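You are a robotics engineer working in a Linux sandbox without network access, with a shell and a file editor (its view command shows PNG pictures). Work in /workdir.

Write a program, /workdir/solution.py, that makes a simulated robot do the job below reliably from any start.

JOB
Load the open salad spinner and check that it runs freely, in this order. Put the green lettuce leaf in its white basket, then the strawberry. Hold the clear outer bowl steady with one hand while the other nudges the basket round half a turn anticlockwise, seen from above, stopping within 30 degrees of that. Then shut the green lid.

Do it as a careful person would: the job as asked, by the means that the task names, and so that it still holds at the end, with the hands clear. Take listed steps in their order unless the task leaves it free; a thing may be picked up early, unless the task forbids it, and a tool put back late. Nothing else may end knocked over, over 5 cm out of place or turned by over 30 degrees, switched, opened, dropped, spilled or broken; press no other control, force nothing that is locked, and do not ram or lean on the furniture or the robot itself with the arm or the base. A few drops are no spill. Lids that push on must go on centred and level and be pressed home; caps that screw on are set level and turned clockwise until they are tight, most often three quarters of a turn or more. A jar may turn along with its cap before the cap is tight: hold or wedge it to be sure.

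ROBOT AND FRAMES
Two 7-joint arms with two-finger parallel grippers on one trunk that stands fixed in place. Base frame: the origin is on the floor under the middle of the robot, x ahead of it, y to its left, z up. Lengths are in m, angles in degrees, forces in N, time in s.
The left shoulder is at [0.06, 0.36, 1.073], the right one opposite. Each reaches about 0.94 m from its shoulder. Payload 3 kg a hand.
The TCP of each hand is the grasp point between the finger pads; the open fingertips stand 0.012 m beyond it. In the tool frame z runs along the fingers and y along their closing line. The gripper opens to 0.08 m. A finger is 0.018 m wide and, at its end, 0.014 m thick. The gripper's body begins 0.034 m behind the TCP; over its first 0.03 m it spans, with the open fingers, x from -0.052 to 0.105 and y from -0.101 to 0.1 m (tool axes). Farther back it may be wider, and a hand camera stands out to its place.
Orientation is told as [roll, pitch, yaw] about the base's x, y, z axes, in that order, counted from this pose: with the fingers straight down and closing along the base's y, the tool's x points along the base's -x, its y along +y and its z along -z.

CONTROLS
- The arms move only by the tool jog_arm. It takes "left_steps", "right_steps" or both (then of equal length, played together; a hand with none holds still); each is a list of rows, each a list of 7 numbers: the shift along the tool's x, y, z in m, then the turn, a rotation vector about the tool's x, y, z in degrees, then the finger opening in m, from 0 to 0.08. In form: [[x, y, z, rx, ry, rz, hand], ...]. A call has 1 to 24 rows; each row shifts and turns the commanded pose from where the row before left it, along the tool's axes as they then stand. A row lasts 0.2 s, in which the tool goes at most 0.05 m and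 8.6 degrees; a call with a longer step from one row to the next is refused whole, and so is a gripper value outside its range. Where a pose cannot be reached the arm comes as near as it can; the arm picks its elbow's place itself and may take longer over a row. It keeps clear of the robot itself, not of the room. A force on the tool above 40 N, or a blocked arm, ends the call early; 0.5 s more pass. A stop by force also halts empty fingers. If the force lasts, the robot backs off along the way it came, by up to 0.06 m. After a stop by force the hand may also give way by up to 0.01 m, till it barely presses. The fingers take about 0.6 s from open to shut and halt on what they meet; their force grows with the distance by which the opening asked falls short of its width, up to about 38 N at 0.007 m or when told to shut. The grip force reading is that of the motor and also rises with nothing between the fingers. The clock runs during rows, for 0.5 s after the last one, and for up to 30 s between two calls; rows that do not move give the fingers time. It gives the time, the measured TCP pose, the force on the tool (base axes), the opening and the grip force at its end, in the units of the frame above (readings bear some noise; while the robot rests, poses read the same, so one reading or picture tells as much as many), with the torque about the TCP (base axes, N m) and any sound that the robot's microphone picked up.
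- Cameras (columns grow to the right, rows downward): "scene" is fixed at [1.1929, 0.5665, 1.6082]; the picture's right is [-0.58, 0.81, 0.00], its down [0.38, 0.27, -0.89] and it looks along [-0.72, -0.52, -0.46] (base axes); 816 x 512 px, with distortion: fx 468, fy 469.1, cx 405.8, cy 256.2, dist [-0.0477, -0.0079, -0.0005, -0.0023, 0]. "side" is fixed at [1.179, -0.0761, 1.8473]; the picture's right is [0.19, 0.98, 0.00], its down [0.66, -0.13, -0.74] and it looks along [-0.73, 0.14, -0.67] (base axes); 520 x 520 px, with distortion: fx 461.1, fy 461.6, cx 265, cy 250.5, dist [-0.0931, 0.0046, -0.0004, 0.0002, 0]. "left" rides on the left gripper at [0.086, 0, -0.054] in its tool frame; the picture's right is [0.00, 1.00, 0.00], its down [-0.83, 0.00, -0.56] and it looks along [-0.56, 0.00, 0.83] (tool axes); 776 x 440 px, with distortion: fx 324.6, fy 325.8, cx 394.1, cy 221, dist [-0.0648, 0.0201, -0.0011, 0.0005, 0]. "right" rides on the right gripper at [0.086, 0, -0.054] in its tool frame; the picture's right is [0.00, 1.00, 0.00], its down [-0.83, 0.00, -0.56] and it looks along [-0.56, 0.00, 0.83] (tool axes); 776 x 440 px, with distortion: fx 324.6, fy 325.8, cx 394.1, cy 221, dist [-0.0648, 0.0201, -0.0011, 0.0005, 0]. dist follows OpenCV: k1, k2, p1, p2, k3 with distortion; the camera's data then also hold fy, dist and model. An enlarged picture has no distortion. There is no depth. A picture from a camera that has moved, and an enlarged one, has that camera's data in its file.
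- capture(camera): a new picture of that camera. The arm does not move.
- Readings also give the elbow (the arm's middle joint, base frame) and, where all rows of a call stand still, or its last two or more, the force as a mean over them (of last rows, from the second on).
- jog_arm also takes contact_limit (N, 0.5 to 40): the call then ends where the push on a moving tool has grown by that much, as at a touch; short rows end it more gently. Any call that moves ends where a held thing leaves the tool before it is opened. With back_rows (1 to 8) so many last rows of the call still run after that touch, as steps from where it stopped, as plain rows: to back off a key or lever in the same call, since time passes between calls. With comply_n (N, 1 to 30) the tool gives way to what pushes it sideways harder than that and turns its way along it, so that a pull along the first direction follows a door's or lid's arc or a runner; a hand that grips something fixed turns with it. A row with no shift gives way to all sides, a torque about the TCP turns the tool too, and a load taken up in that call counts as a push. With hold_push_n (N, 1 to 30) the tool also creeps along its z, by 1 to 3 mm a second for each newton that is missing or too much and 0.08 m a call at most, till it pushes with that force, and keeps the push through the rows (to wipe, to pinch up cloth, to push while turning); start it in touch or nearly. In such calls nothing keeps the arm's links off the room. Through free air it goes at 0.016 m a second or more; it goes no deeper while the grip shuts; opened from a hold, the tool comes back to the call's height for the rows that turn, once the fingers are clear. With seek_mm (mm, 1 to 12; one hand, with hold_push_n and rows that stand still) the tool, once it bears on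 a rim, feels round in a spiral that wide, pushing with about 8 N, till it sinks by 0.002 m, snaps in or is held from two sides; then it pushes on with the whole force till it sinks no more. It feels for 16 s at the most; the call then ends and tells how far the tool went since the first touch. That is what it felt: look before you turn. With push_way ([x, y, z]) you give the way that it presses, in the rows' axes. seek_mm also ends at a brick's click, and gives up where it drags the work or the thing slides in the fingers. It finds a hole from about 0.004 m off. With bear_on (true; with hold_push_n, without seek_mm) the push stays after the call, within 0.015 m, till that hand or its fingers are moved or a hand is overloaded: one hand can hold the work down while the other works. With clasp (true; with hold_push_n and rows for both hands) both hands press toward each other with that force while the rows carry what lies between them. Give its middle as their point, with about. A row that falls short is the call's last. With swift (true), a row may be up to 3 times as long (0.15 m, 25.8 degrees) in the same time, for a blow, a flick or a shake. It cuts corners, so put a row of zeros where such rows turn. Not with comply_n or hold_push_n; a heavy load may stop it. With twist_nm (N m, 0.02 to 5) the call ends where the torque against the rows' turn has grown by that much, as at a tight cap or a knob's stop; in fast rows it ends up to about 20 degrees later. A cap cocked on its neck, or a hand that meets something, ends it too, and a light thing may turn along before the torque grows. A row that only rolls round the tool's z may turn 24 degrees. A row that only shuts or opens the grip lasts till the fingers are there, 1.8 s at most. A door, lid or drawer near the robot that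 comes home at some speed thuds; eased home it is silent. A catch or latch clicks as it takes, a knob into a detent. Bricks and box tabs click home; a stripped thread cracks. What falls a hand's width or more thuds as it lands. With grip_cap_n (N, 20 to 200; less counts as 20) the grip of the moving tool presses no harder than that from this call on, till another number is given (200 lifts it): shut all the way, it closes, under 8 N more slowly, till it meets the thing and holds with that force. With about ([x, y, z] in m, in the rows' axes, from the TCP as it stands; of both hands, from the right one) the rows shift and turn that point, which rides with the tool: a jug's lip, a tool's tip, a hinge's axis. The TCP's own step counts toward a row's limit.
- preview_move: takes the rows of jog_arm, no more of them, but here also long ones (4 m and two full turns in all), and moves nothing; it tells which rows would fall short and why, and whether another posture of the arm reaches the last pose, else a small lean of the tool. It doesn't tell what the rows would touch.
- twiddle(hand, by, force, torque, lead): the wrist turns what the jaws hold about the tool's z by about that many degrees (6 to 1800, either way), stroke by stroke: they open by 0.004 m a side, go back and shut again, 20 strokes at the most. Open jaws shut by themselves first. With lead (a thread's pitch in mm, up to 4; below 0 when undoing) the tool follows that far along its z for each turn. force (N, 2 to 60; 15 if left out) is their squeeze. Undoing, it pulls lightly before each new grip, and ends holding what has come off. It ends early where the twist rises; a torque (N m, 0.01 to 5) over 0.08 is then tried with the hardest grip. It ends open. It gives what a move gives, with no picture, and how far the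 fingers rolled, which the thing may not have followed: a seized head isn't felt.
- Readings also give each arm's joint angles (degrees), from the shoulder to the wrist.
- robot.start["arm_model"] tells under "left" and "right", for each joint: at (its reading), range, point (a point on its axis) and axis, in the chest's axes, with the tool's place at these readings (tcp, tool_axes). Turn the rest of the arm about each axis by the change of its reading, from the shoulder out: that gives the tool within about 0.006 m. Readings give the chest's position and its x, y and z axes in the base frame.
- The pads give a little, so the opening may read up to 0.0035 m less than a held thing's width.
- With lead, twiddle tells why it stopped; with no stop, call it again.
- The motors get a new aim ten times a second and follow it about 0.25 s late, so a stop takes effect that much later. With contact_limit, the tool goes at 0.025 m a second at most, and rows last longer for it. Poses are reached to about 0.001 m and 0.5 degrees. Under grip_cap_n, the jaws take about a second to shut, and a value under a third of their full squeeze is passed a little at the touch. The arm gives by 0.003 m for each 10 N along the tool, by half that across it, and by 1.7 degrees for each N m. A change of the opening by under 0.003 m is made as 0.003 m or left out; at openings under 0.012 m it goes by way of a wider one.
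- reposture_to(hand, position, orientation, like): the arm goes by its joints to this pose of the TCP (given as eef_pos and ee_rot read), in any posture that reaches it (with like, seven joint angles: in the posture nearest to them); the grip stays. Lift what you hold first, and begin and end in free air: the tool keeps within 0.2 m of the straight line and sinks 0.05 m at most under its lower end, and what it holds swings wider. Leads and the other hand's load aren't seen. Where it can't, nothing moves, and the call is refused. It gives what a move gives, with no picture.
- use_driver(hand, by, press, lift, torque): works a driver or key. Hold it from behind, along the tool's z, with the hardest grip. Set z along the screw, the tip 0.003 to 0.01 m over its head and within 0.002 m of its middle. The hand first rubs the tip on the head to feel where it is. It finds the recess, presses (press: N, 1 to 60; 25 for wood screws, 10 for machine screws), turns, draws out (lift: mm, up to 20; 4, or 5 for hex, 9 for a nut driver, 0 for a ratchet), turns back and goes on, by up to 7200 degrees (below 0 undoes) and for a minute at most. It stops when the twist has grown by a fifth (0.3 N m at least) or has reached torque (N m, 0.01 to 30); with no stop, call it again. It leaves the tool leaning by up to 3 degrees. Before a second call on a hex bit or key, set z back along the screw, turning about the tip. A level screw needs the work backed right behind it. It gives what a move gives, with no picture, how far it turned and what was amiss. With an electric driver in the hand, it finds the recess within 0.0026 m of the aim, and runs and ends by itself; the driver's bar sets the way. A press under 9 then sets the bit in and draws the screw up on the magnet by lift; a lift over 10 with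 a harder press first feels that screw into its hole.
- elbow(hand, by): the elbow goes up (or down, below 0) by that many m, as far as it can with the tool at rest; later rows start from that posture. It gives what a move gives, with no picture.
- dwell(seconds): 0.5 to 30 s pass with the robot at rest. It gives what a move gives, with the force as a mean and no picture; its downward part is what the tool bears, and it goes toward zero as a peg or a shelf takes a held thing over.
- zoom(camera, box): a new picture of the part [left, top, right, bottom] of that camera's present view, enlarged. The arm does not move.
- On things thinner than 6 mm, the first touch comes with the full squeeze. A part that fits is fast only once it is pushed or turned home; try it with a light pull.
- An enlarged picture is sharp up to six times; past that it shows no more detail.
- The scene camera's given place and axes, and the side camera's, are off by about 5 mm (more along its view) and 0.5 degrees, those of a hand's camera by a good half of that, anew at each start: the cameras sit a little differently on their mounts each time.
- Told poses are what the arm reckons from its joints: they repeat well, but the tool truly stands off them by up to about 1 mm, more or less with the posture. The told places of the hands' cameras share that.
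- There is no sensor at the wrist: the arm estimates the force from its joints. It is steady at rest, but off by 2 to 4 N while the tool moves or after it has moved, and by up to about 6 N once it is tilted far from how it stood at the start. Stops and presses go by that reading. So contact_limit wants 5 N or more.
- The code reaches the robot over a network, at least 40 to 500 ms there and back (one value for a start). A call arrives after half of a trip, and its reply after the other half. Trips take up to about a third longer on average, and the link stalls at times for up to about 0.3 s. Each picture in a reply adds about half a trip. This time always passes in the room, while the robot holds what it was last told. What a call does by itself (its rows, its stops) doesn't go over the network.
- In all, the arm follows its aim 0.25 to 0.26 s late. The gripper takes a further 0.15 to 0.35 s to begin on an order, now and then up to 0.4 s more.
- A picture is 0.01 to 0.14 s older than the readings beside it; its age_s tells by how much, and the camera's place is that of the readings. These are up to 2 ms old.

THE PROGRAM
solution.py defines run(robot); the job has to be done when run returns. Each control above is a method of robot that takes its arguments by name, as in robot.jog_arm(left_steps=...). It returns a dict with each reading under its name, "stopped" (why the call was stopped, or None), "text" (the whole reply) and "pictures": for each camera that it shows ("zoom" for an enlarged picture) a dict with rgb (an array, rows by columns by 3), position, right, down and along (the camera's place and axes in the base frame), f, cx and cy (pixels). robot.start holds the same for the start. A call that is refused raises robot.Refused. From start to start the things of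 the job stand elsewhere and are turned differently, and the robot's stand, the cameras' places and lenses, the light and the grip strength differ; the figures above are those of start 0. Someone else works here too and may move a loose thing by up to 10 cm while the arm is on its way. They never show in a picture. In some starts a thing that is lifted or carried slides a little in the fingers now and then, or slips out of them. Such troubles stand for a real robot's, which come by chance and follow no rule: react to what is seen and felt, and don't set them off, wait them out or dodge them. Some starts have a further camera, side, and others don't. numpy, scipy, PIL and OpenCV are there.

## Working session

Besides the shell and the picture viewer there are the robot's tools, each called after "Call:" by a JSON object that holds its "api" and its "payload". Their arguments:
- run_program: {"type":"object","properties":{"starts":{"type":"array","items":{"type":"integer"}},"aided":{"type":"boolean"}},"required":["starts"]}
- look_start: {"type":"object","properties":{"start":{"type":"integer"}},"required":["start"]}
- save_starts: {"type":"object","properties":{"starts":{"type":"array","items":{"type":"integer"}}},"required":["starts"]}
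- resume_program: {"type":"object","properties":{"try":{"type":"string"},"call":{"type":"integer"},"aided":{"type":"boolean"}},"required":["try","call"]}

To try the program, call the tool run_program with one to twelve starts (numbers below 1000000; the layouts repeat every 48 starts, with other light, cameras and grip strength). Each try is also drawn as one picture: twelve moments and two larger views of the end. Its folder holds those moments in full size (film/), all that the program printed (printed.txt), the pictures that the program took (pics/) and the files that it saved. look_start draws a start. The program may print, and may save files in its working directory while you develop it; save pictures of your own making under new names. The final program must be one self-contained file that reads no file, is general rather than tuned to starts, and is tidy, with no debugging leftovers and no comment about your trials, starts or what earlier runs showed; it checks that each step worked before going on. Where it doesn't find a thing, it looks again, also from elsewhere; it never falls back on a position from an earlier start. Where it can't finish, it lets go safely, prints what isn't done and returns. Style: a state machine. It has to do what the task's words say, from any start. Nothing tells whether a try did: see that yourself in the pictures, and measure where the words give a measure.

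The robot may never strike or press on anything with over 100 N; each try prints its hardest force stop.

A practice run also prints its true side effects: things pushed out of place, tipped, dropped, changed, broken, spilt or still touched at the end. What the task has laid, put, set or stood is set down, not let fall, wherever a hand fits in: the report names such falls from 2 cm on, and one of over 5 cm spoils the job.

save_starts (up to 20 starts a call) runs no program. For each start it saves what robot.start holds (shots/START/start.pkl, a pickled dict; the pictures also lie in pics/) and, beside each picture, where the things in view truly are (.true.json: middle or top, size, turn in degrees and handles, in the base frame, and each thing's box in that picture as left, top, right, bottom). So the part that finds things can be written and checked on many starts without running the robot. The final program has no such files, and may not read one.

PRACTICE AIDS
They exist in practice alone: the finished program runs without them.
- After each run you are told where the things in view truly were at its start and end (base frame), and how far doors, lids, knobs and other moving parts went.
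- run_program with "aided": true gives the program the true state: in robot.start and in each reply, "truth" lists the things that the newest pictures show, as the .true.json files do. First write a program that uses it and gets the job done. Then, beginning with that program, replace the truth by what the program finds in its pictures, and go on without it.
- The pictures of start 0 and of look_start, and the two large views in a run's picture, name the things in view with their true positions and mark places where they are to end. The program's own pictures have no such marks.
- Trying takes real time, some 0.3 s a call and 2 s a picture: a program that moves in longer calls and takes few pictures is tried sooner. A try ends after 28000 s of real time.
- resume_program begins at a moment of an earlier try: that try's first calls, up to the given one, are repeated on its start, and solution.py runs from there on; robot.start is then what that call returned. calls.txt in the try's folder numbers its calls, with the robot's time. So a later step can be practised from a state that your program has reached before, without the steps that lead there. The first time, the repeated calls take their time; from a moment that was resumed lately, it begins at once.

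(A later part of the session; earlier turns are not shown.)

View /workdir/runs/013_start2/film.png

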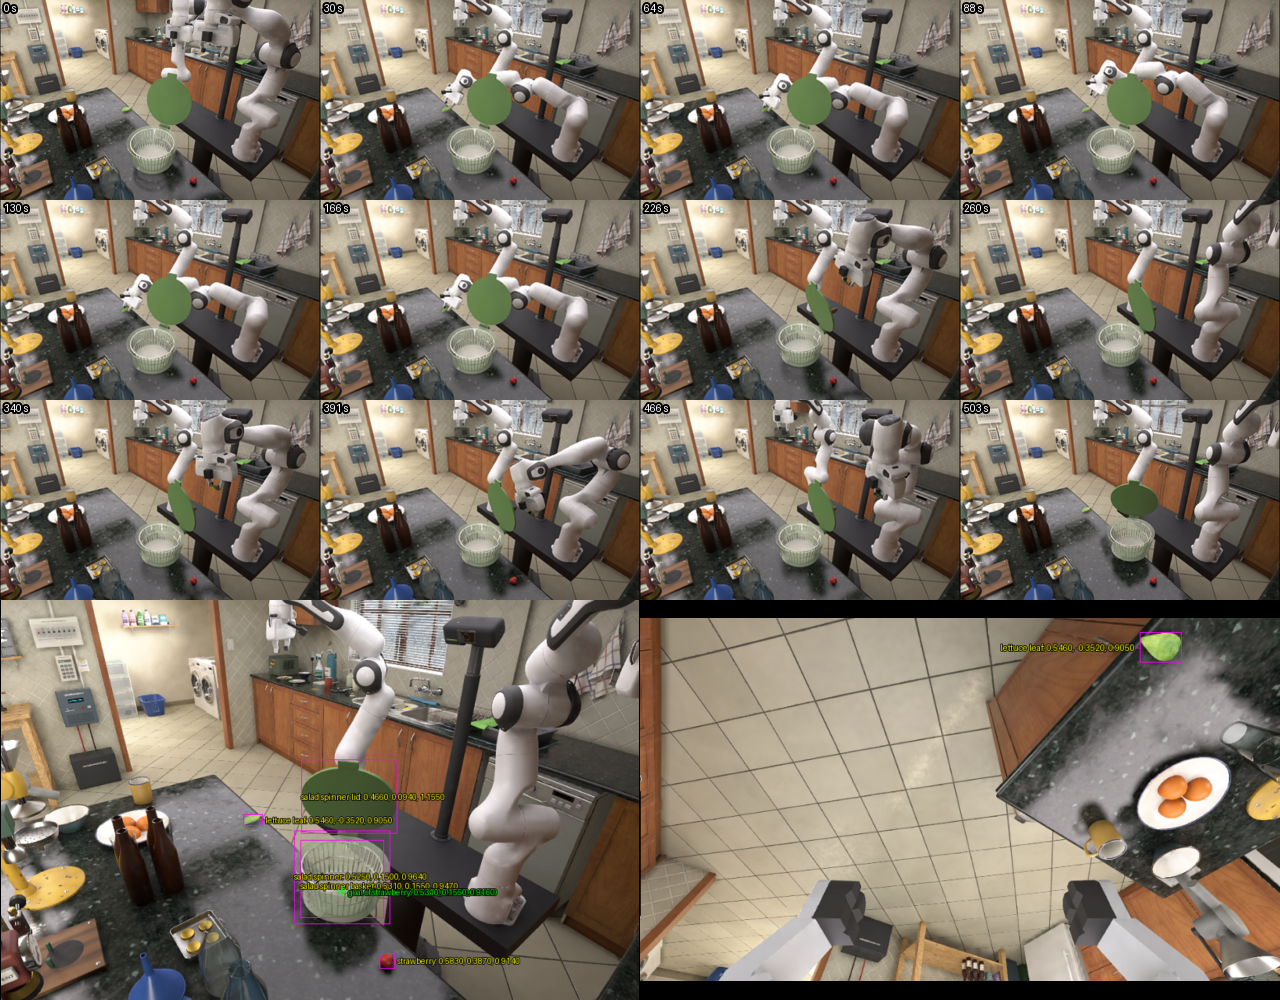

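```bash
cd /workdir && wc -l src/*.py && cat src/a_base.py src/b_vision.py
```

```text
  147 src/a_base.py
  274 src/b_vision.py
  316 src/c_arm.py
  125 src/d_moves.py
   94 src/e_rig.py
  453 src/f_job.py
   40 src/z_dev.py
 1449 total
"""Load a salad spinner, turn its basket half a turn while holding the bowl, and shut the lid.

The job is a state machine (class Job).  It rests on a model of the spinner that is fitted to the
pictures, and on a model of the arms with which every move is checked before it is made.
Lengths are in metres and angles in radians, unless a name or a comment says otherwise.
"""
from dataclasses import dataclass, replace

import cv2
import numpy as np
from scipy.ndimage import map_coordinates
from scipy.sparse.csgraph import dijkstra
from scipy.spatial.distance import cdist
from scipy.spatial.transform import Rotation

HANDS = ("left", "right")
X, Y, Z = IDENTITY = np.eye(3)
FINGERS_DOWN = np.diag([-1.0, 1.0, -1.0])
rad = np.radians

# Heights in the base frame and sizes of the things.
COUNTER_Z = 0.900
FLOOR_Z = 0.916                       # the basket's floor
RING_R, RING_Z = 0.1045, 1.0133       # the middle of the basket's top ring
RING_TOP = 1.015
RIM_R, RIM_Z = 0.120, 1.020           # the middle of the bowl's wall, at its rim
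WALL_LEAN, FLAT = rad(11.8), rad(30)  # the wall is made of twelve flats, with a corner at the hinge
HINGE_R, HINGE_Z = 0.135, 1.026
LID_R, LID_HALF, LID_OPEN = 0.125, 0.005, rad(105)
TAB_END, TAB_WIDTH = 0.283, 0.050     # the lid's tab: its end from the hinge, and its width
FINGERTIP, FINGER_HALF = 0.0115, 0.009


@dataclass(frozen=True)
class Food:
    name: str
    length: float
    width: float
    height: float

    def balls(self, seen):
        """Spheres (x, y, z, radius) that cover it where it was seen lying."""
        middle = seen.position + (self.height - self.width) / 2 * Z
        return [[*middle + k * (self.length - self.width) / 2 * heading(seen.axis), self.width / 2] for k in (-1, 0, 1)]


LEAF = Food("lettuce leaf", 0.088, 0.043, 0.009)
BERRY = Food("strawberry", 0.034, 0.031, 0.029)


class Trouble(Exception):
    """A step did not work as planned."""


# ---------------------------------------------------------------- geometry

def norm(v):
    return np.sqrt(np.einsum("...i,...i->...", v, v))


def unit(v):
    return v / (norm(v)[..., None] + 1e-12)


def wrap(angle):
    return (angle + np.pi) % (2 * np.pi) - np.pi


def heading(angle):
    """The level unit vector at this angle from the base's x."""
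    return np.stack([np.cos(angle), np.sin(angle), np.zeros_like(angle)], -1)


def turn(axis, angle):
    """Rotation matrices about one unit axis."""
    x, y, z = axis
    k, angle = np.array([[0, -z, y], [z, 0, -x], [-y, x, 0]]), np.asarray(angle)[..., None, None]
    return IDENTITY + np.sin(angle) * k + (1 - np.cos(angle)) * (k @ k)


def apply(rot, v):
    return np.einsum("...ij,...j->...i", rot, v)


def grid(*axes):
    return np.stack(np.meshgrid(*axes, indexing="ij"), -1).reshape(-1, len(axes))


def to_segment(points, a, b):
    a, way = np.asarray(a), np.subtract(b, a)
    along = np.clip((points - a) @ way / (way @ way), 0, 1)
    return norm(points - a - along[..., None] * way)


def to_box(*excess):
    """Signed distance to a box, from how far a point lies outside it along each axis."""
    outside = np.sqrt(sum(np.maximum(e, 0) ** 2 for e in excess))
    return outside + np.minimum(np.maximum.reduce(excess), 0)


def lid_frame(centre, facing, angle):
    """Hinge point, and the axes from hinge to tab, along the hinge and out of the lid's top."""
    out, angle = heading(facing), np.asarray(angle)[..., None]
    hinge = centre + HINGE_R * out + HINGE_Z * Z
    radial = np.sin(angle) * Z - np.cos(angle) * out
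    return hinge, radial, np.cross(out, Z), np.cos(angle) * Z + np.sin(angle) * out


@dataclass(frozen=True)
class Spinner:
    centre: np.ndarray                # the basket's axis, at z = 0
    facing: float                     # the direction from there to the hinge
    lid: float = LID_OPEN

    def frame(self, angle=None):
        return lid_frame(self.centre, self.facing, self.lid if angle is None else angle)

    def to_bowl(self, points):
        d = points - self.centre
        section = np.stack([np.hypot(d[..., 0], d[..., 1]), d[..., 2]], -1)
        outer = to_segment(section, (0.098, COUNTER_Z), (RIM_R + 0.001, RIM_Z - 0.003))
        inner = to_segment(section, (0.083, FLOOR_Z), (RING_R, RING_TOP - 0.003))
        return np.minimum(outer, inner) - 0.004

    def to_lid(self, points, angle=None):
        """Distance to the lid with its hinge, tab and crank."""
        hinge, *axes = self.frame(angle)
        r, s, n = (np.einsum("...i,...i->...", points - hinge, axis) for axis in axes)
        s, from_middle = np.abs(s), np.hypot(r - HINGE_R, s)
        return np.minimum.reduce([
            to_box(from_middle - LID_R, np.abs(n) - LID_HALF - 0.001),
            to_box(np.abs(r - HINGE_R) - (TAB_END - HINGE_R), s - TAB_WIDTH / 2, np.abs(n) - LID_HALF),
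            to_box(np.hypot(r, n) - 0.018, s - 0.033),
            to_box(np.abs(r - 0.11) - 0.048, s - 0.022, np.abs(n - 0.017) - 0.016),
            to_box(np.hypot(r - 0.075, s) - 0.018, np.abs(n - 0.05) - 0.05)])

    def outlines(self):
        """Point sets whose hulls cover the opaque green parts, with some room to spare."""
        hinge, *axes = self.frame()
        a = np.linspace(0, 2 * np.pi, 24)
        disc = np.c_[HINGE_R + (LID_R + 0.008) * np.cos(a), (LID_R + 0.008) * np.sin(a), 0 * a]
        parts = (np.r_[disc + 0.012 * Z, disc - 0.012 * Z],
                 grid((0.25, TAB_END + 0.012), (-0.036, 0.036), (-0.014, 0.014)),
                 grid((-0.034, 0.02), (-0.042, 0.042), (-0.024, 0.024)))
        return [hinge + part @ np.array(axes) for part in parts]


# ---------------------------------------------------------------- vision

# Where the dark pad meets the light finger, on the open finger at +y (tool frame).
PAD_EDGES = np.array([[[0.0062, 0.05074, 0.0072], [0.0062, 0.05082, -0.0036]],
                      [[0.0062, 0.04724, -0.0068], [0.0062, 0.04224, -0.0118]]])


class View:
    """One picture with its camera and the colour maps drawn from it."""

    def __init__(self, picture, shift=0.0, fixed=False):
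        self.position = np.asarray(picture["position"]) + shift
        self.axes = np.array([picture[k] for k in ("right", "down", "along")])
        self.focal = np.array([picture["f"], picture.get("fy", picture["f"])])
        self.middle = np.array([picture["cx"], picture["cy"]])
        self.dist = np.array(picture.get("dist", np.zeros(5)), float)
        self.fixed = fixed
        self.rgb = cv2.GaussianBlur(np.asarray(picture["rgb"], np.float32), (0, 0), 0.7)
        hue, saturation, value = cv2.split(cv2.cvtColor(self.rgb, cv2.COLOR_RGB2HSV))
        self.light = np.log(self.rgb.min(2) + 15)
        self.green = (np.clip((32 - np.abs(hue - 94)) / 6, 0, 1) * np.clip((saturation - 0.2) / 0.12, 0, 1)
                      * np.clip((value - 35) / 20, 0, 1))
        self.leafy = (np.abs(hue - 88) < 26) & (saturation > 0.3) & (value > 70)
        self.red = ((hue < 9) | (hue > 340)) & (saturation > 0.5) & (value > 50)

    def project(self, points):
        """Pixel places of points; those out of the lens's field land far outside the picture."""
        d = (points - self.position) @ self.axes.T
        depth = np.maximum(d[..., 2], 1e-3)
        x, y = d[..., 0] / depth, d[..., 1] / depth
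        r2 = np.minimum(x * x + y * y, 2.5)
        k1, k2, p1, p2, k3 = self.dist
        scale = 1 + r2 * (k1 + r2 * (k2 + r2 * k3))
        inside = r2 < 2.5
        bent = np.stack([x * scale + inside * (2 * p1 * x * y + p2 * (r2 + 2 * x * x)),
                         y * scale + inside * (2 * p2 * x * y + p1 * (r2 + 2 * y * y))], -1)
        return np.clip(self.middle + self.focal * bent, -2e4, 2e4)

    def rays(self, pixels):
        """Directions through pixels, of unit depth."""
        matrix = np.array([[self.focal[0], 0, self.middle[0]], [0, self.focal[1], self.middle[1]], [0, 0, 1]])
        flat = cv2.undistortPoints(np.asarray(pixels, float).reshape(-1, 1, 2), matrix, self.dist)[:, 0]
        return np.c_[flat, np.ones(len(flat))] @ self.axes

    def shows(self, pixels):
        return ((pixels > 1) & (pixels < np.array(self.light.shape[::-1]) - 2)).all(-1)

    @staticmethod
    def sample(image, pixels):
        return map_coordinates(image, [pixels[..., 1], pixels[..., 0]], output=np.float32, order=1, mode="nearest")

    def across(self, points, tangents):
        """Pixel places of points on a curve, and the curve's unit normals in the picture."""
        pixels = self.project(points)
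        way = unit(self.project(points + 1e-3 * tangents) - pixels)
        return pixels, np.stack([way[..., 1], -way[..., 0]], -1)

    def pixels_for(self, size, points):
        return np.maximum(size * self.focal[0] / norm(points - self.position), 1.5)[..., None]


def climb(score, start, spans, rounds, count=7):
    """The best point of score, by ever finer grids round the best one so far."""
    best, spans = np.array(start, float), np.array(spans, float)
    for _ in range(rounds):
        tried = best + grid(*(np.linspace(-s, s, count) for s in spans))
        values = score(tried)
        best, spans = tried[np.argmax(values)], spans * 3 / count
    return best, values.max()


def mount_error(picture, position, rot):
    """How far a hand's camera sits from its told place (tool axes), from the look of the open fingers."""
    view = View(picture)
    along = np.linspace(0, 1, 10)[:, None, None]
    edge = (PAD_EDGES[:, 0] + along * np.diff(PAD_EDGES, axis=1)[:, 0]).reshape(-1, 3)
    way = np.tile(unit(np.diff(PAD_EDGES, axis=1)[:, 0]), (10, 1))
    points, tangents = (np.r_[v, v * (1, -1, 1)] for v in (edge, way))
    side = np.sign(points[:, 1:2])

    def score(shifts):
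        pixels, normal = view.across(position + (points - shifts[:, None]) @ rot.T, tangents @ rot.T)
        step = (view.sample(view.light, pixels + 1.2 * side * normal)
                - view.sample(view.light, pixels - 1.2 * side * normal))
        return np.tanh(step / 0.6).mean(1)

    rough, _ = climb(score, np.zeros(3), [0.009] * 3, 1, count=31)
    shift, value = climb(score, rough, [0.0008] * 3, 3)
    return shift if value > 0.45 else np.zeros(3)


def ring_score(view, centres, width=0.0038):
    """How well a thin white ring shows round each of these axes."""
    a = np.linspace(0, 2 * np.pi, 72, endpoint=False)
    points = centres[:, None] + RING_R * heading(a) + RING_Z * Z
    pixels, normal = view.across(points, heading(a + np.pi / 2))
    aside = normal * view.pixels_for(width, points)
    on, before, after = (view.sample(view.light, pixels + k * aside) for k in (0, -1, 1))
    return (np.tanh((on - np.maximum(before, after)) / 0.25).clip(0) * view.shows(pixels)).mean(1)


def lid_score(view, centres, facings, angles, width=0.004):
    """How well the edge of a green disc shows, for each of these places of the lid."""
    hinge, radial, lateral, top = (v[..., None, :] for v in lid_frame(centres, facings, angles))
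    a = np.linspace(0.25, 2 * np.pi - 0.25, 48)[:, None]
    middle, out = hinge + HINGE_R * radial, np.cos(a) * radial + np.sin(a) * lateral
    sight = middle + LID_R * out - view.position
    face = -np.sign((sight * out).sum(-1) * (sight * top).sum(-1))[..., None]
    points = middle + LID_R * out + face * LID_HALF * top
    pixels, normal = view.across(points, np.cos(a) * lateral - np.sin(a) * radial)
    normal *= np.sign(((pixels - view.project(middle)) * normal).sum(-1))[..., None]
    score = 0
    for k in (0.5, 1.0):
        aside = k * normal * view.pixels_for(width, points)
        score = score + view.sample(view.green, pixels - aside) - view.sample(view.green, pixels + aside)
    return (score / 2 * view.shows(pixels)).mean(-1)


def fit_spinner(views, guess, span, swing):
    """The spinner's place near a guess that suits the pictures best, and its score."""
    def score(tried, width):
        centres = tried * (1, 1, 0)
        return sum((0.5 if view.fixed else 1.0) * (lid_score(view, centres, tried[:, 2], guess.lid, width)
                                                   + 2 * ring_score(view, centres)) for view in views)

    best, _ = climb(lambda t: score(t, span / 2), [*guess.centre[:2], guess.facing], [span, span, swing], 2)
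    best, value = climb(lambda t: score(t, 0.004), best, [span / 3, span / 3, swing / 3], 3)
    return Spinner(best * (1, 1, 0), wrap(best[2]), guess.lid), value


def find_spinner(views):
    """Search the whole workspace for the open spinner.  Gives it with its score."""
    hinge, radial, _, _ = lid_frame(np.zeros(3), 0.0, LID_OPEN)
    setback, _, height = hinge + HINGE_R * radial
    middles = grid(np.arange(0.1, 1.2, 0.02), np.arange(-1.0, 1.0, 0.02), [height])
    votes = sum(view.sample(view.green, view.project(middles)) * view.shows(view.project(middles)) for view in views)
    middles = middles[votes >= min(0.5 * votes.max(), 1.5)][:1500]
    facings = np.tile(np.linspace(-np.pi, np.pi, 30, endpoint=False), len(middles))
    centres = np.repeat(middles, 30, 0) * (1, 1, 0) - setback * heading(facings)
    scores = sum(lid_score(view, centres, facings, LID_OPEN, 0.025) for view in views)
    fits = []
    for _ in range(4):
        i = np.argmax(scores)
        fits.append(fit_spinner(views, Spinner(centres[i], facings[i]), 0.03, rad(10)))
        scores[norm(centres - centres[i]) < 0.06] = -np.inf
    return max(fits, key=lambda fit: fit[1])


def centre_on_ring(view, spinner):
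    """The spinner with its axis set right from a close picture, or None where the ring does not show there."""
    def score(tried):
        return ring_score(view, np.c_[tried, np.zeros(len(tried))])

    rough, _ = climb(score, spinner.centre[:2], [0.018] * 2, 1, count=25)
    best, value = climb(score, rough, [0.002] * 2, 3)
    dev_print("    ring score %.2f" % value)  # dev
    if value > 0.15 and norm(best - spinner.centre[:2]) < 0.015:
        return replace(spinner, centre=np.r_[best, 0])
    return None


def face_by_lid(view, spinner):
    """The spinner with its facing set right from a close picture, or None where the lid's edge does not show there."""
    (facing,), value = climb(lambda tried: lid_score(view, spinner.centre, tried[:, 0], spinner.lid),
                             [spinner.facing], [rad(5)], 2, count=21)
    dev_print("    lid score %.2f" % value)  # dev
    return replace(spinner, facing=facing) if value > 0.1 else None


@dataclass(frozen=True)
class Sighting:
    position: np.ndarray
    axis: float                       # the direction of the thing's length
    weight: float = 1.0
    eyes: int = 1                     # from how many places it was seen


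def hidden_by_lid(view, spinner):
    mask = np.zeros(view.light.shape, np.uint8)
    for part in spinner.outlines():
        part = part[(part - view.position) @ view.axes[2] > 0.01]
        if len(part) > 2:
            cv2.fillConvexPoly(mask, cv2.convexHull(view.project(part).astype(np.int32)), 1)
    return mask > 0


def sightings(view, food, spinner, ground=COUNTER_Z):
    """Patches of the picture that have this food's colour, and about its size if they lie on the ground."""
    hidden = hidden_by_lid(view, spinner)
    mask = (view.leafy & ~hidden if food is LEAF else view.red).astype(np.uint8)
    mask = cv2.morphologyEx(cv2.morphologyEx(mask, cv2.MORPH_CLOSE, np.ones((3, 3))), cv2.MORPH_OPEN, np.ones((2, 2)))
    count, labels, stats, _ = cv2.connectedComponentsWithStats(mask)
    near_lid = cv2.dilate(hidden.astype(np.uint8), np.ones((3, 3))) > 0
    found = []
    for label in np.flatnonzero(stats[:, cv2.CC_STAT_AREA] >= 20)[1:]:
        rows, columns = np.nonzero(labels == label)
        pixels = np.c_[columns, rows] - 0.5
        rays = view.rays(pixels)
        if unit(rays)[:, 2].max() > -0.05:
            continue
        depth = (ground + food.height / 2 - view.position[2]) / rays[:, 2]
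        if food is LEAF:
            points = view.position + depth[:, None] * rays
            position = np.average(points, 0, depth ** 3)
            spread, axes = np.linalg.eigh(np.cov(points[:, :2].T, aweights=depth ** 3))
            misfit = np.log(4 * np.sqrt(spread + 1e-9) / (food.width, food.length)) / (0.35, 0.25)
            axis = np.arctan2(axes[1, 1], axes[0, 1])
        else:
            solid = norm(rays) ** -3 / view.focal.prod()
            sight = unit(np.average(unit(rays), 0, solid))
            distance = (ground + food.height / 2 - view.position[2]) / sight[2]
            position, axis = view.position + distance * sight, 0.0
            outline = 4 * np.sqrt(np.linalg.eigvalsh(np.cov(unit(rays).T))[1:] + 1e-9)
            sizes = np.r_[2 * np.sqrt(solid.sum() / np.pi), outline] * distance
            misfit = np.log(sizes / (0.029, 0.027, 0.032)) / 0.3
        cut = near_lid[rows, columns].any() or not view.shows(pixels).all()
        weight = np.exp(-0.5 * (misfit ** 2).sum()) * (0.5 if cut else 1.0)
        if weight > 0.02 and position[0] > 0.1 and norm(position[:2]) < 1.25:
            found.append(Sighting(position, axis, weight))
    return found


def find_food(views, food, spinner):
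    """The place on the counter where most pictures agree that the food lies, or None."""
    seen = [(s, view) for view in views for s in sightings(view, food, spinner)
            if 0.1 < norm(s.position[:2] - spinner.centre[:2]) < 0.8]
    best = None
    for one, _ in seen:
        group = [(s, view) for s, view in seen if norm(s.position - one.position) < 0.04]
        eyes = len({tuple(view.position.round(1)) for _, view in group})
        support = sum(s.weight for s, _ in group) + 0.3 * (eyes - 1)
        if support > 0.3 and (best is None or support > best.weight):
            trust = np.array([s.weight * ((view.position - s.position)[2] / norm(view.position - s.position) ** 2) ** 2
                              * (0.3 if view.fixed else 1.0) for s, view in group])
            axis = np.angle(trust @ np.exp(2j * np.array([s.axis for s, _ in group]))) / 2
            best = Sighting(np.average([s.position for s, _ in group], 0, trust), axis, support, eyes)
    return best


class Contents:
    """What a picture from above shows in the basket, mapped by radius and bearing."""
    RADII, BEARINGS = np.arange(0.001, 0.088, 0.002), rad(np.arange(360.0))
    SPOTS = RADII[:, None, None] * heading(BEARINGS)
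    AREAS = RADII[:, None] * 0.002 * rad(1)

    def __init__(self, view, spinner):
        self.centre, self.maps = spinner.centre, {}
        for food, mask in ((LEAF, view.leafy & ~hidden_by_lid(view, spinner)), (BERRY, view.red)):
            pixels = view.project(spinner.centre + self.SPOTS + (FLOOR_Z + food.height / 2) * Z)
            share = view.sample(mask.astype(np.float32), pixels) * view.shows(pixels)
            self.maps[food] = share * self.AREAS / (np.pi / 4 * food.length * food.width)

    def holds(self, food):
        return self.maps[food].sum() > 0.25

    def length_of(self, food):
        """The two ends of the food's middle line."""
        spots, weights = self.SPOTS.reshape(-1, 3), self.maps[food].ravel()
        spread, axes = np.linalg.eigh(np.cov(spots.T, aweights=weights))
        return self.centre + np.average(spots, 0, weights) + np.outer((-1.5, 1.5), np.sqrt(spread[2]) * axes[:, 2])

    def turned_since(self, before, expected):
        """The angle near the expected one by which the contents have gone round, anticlockwise."""
        match = 0.1 * np.cos(self.BEARINGS - expected)
        for food, worth in ((LEAF, 1.0), (BERRY, 0.5)):
            now, then = (np.fft.rfft(np.sqrt(contents.maps[food])) for contents in (self, before))
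            match = match + worth * np.fft.irfft(now * then.conj()).sum(0)
        return expected + wrap(self.BEARINGS[np.argmax(match)] - expected)


def lid_angle(views, spinner):
    """How far the lid stands open."""
    angles = rad(np.arange(0, 106.0))
    return angles[np.argmax(sum(lid_score(view, spinner.centre, spinner.facing, angles) for view in views))]
```

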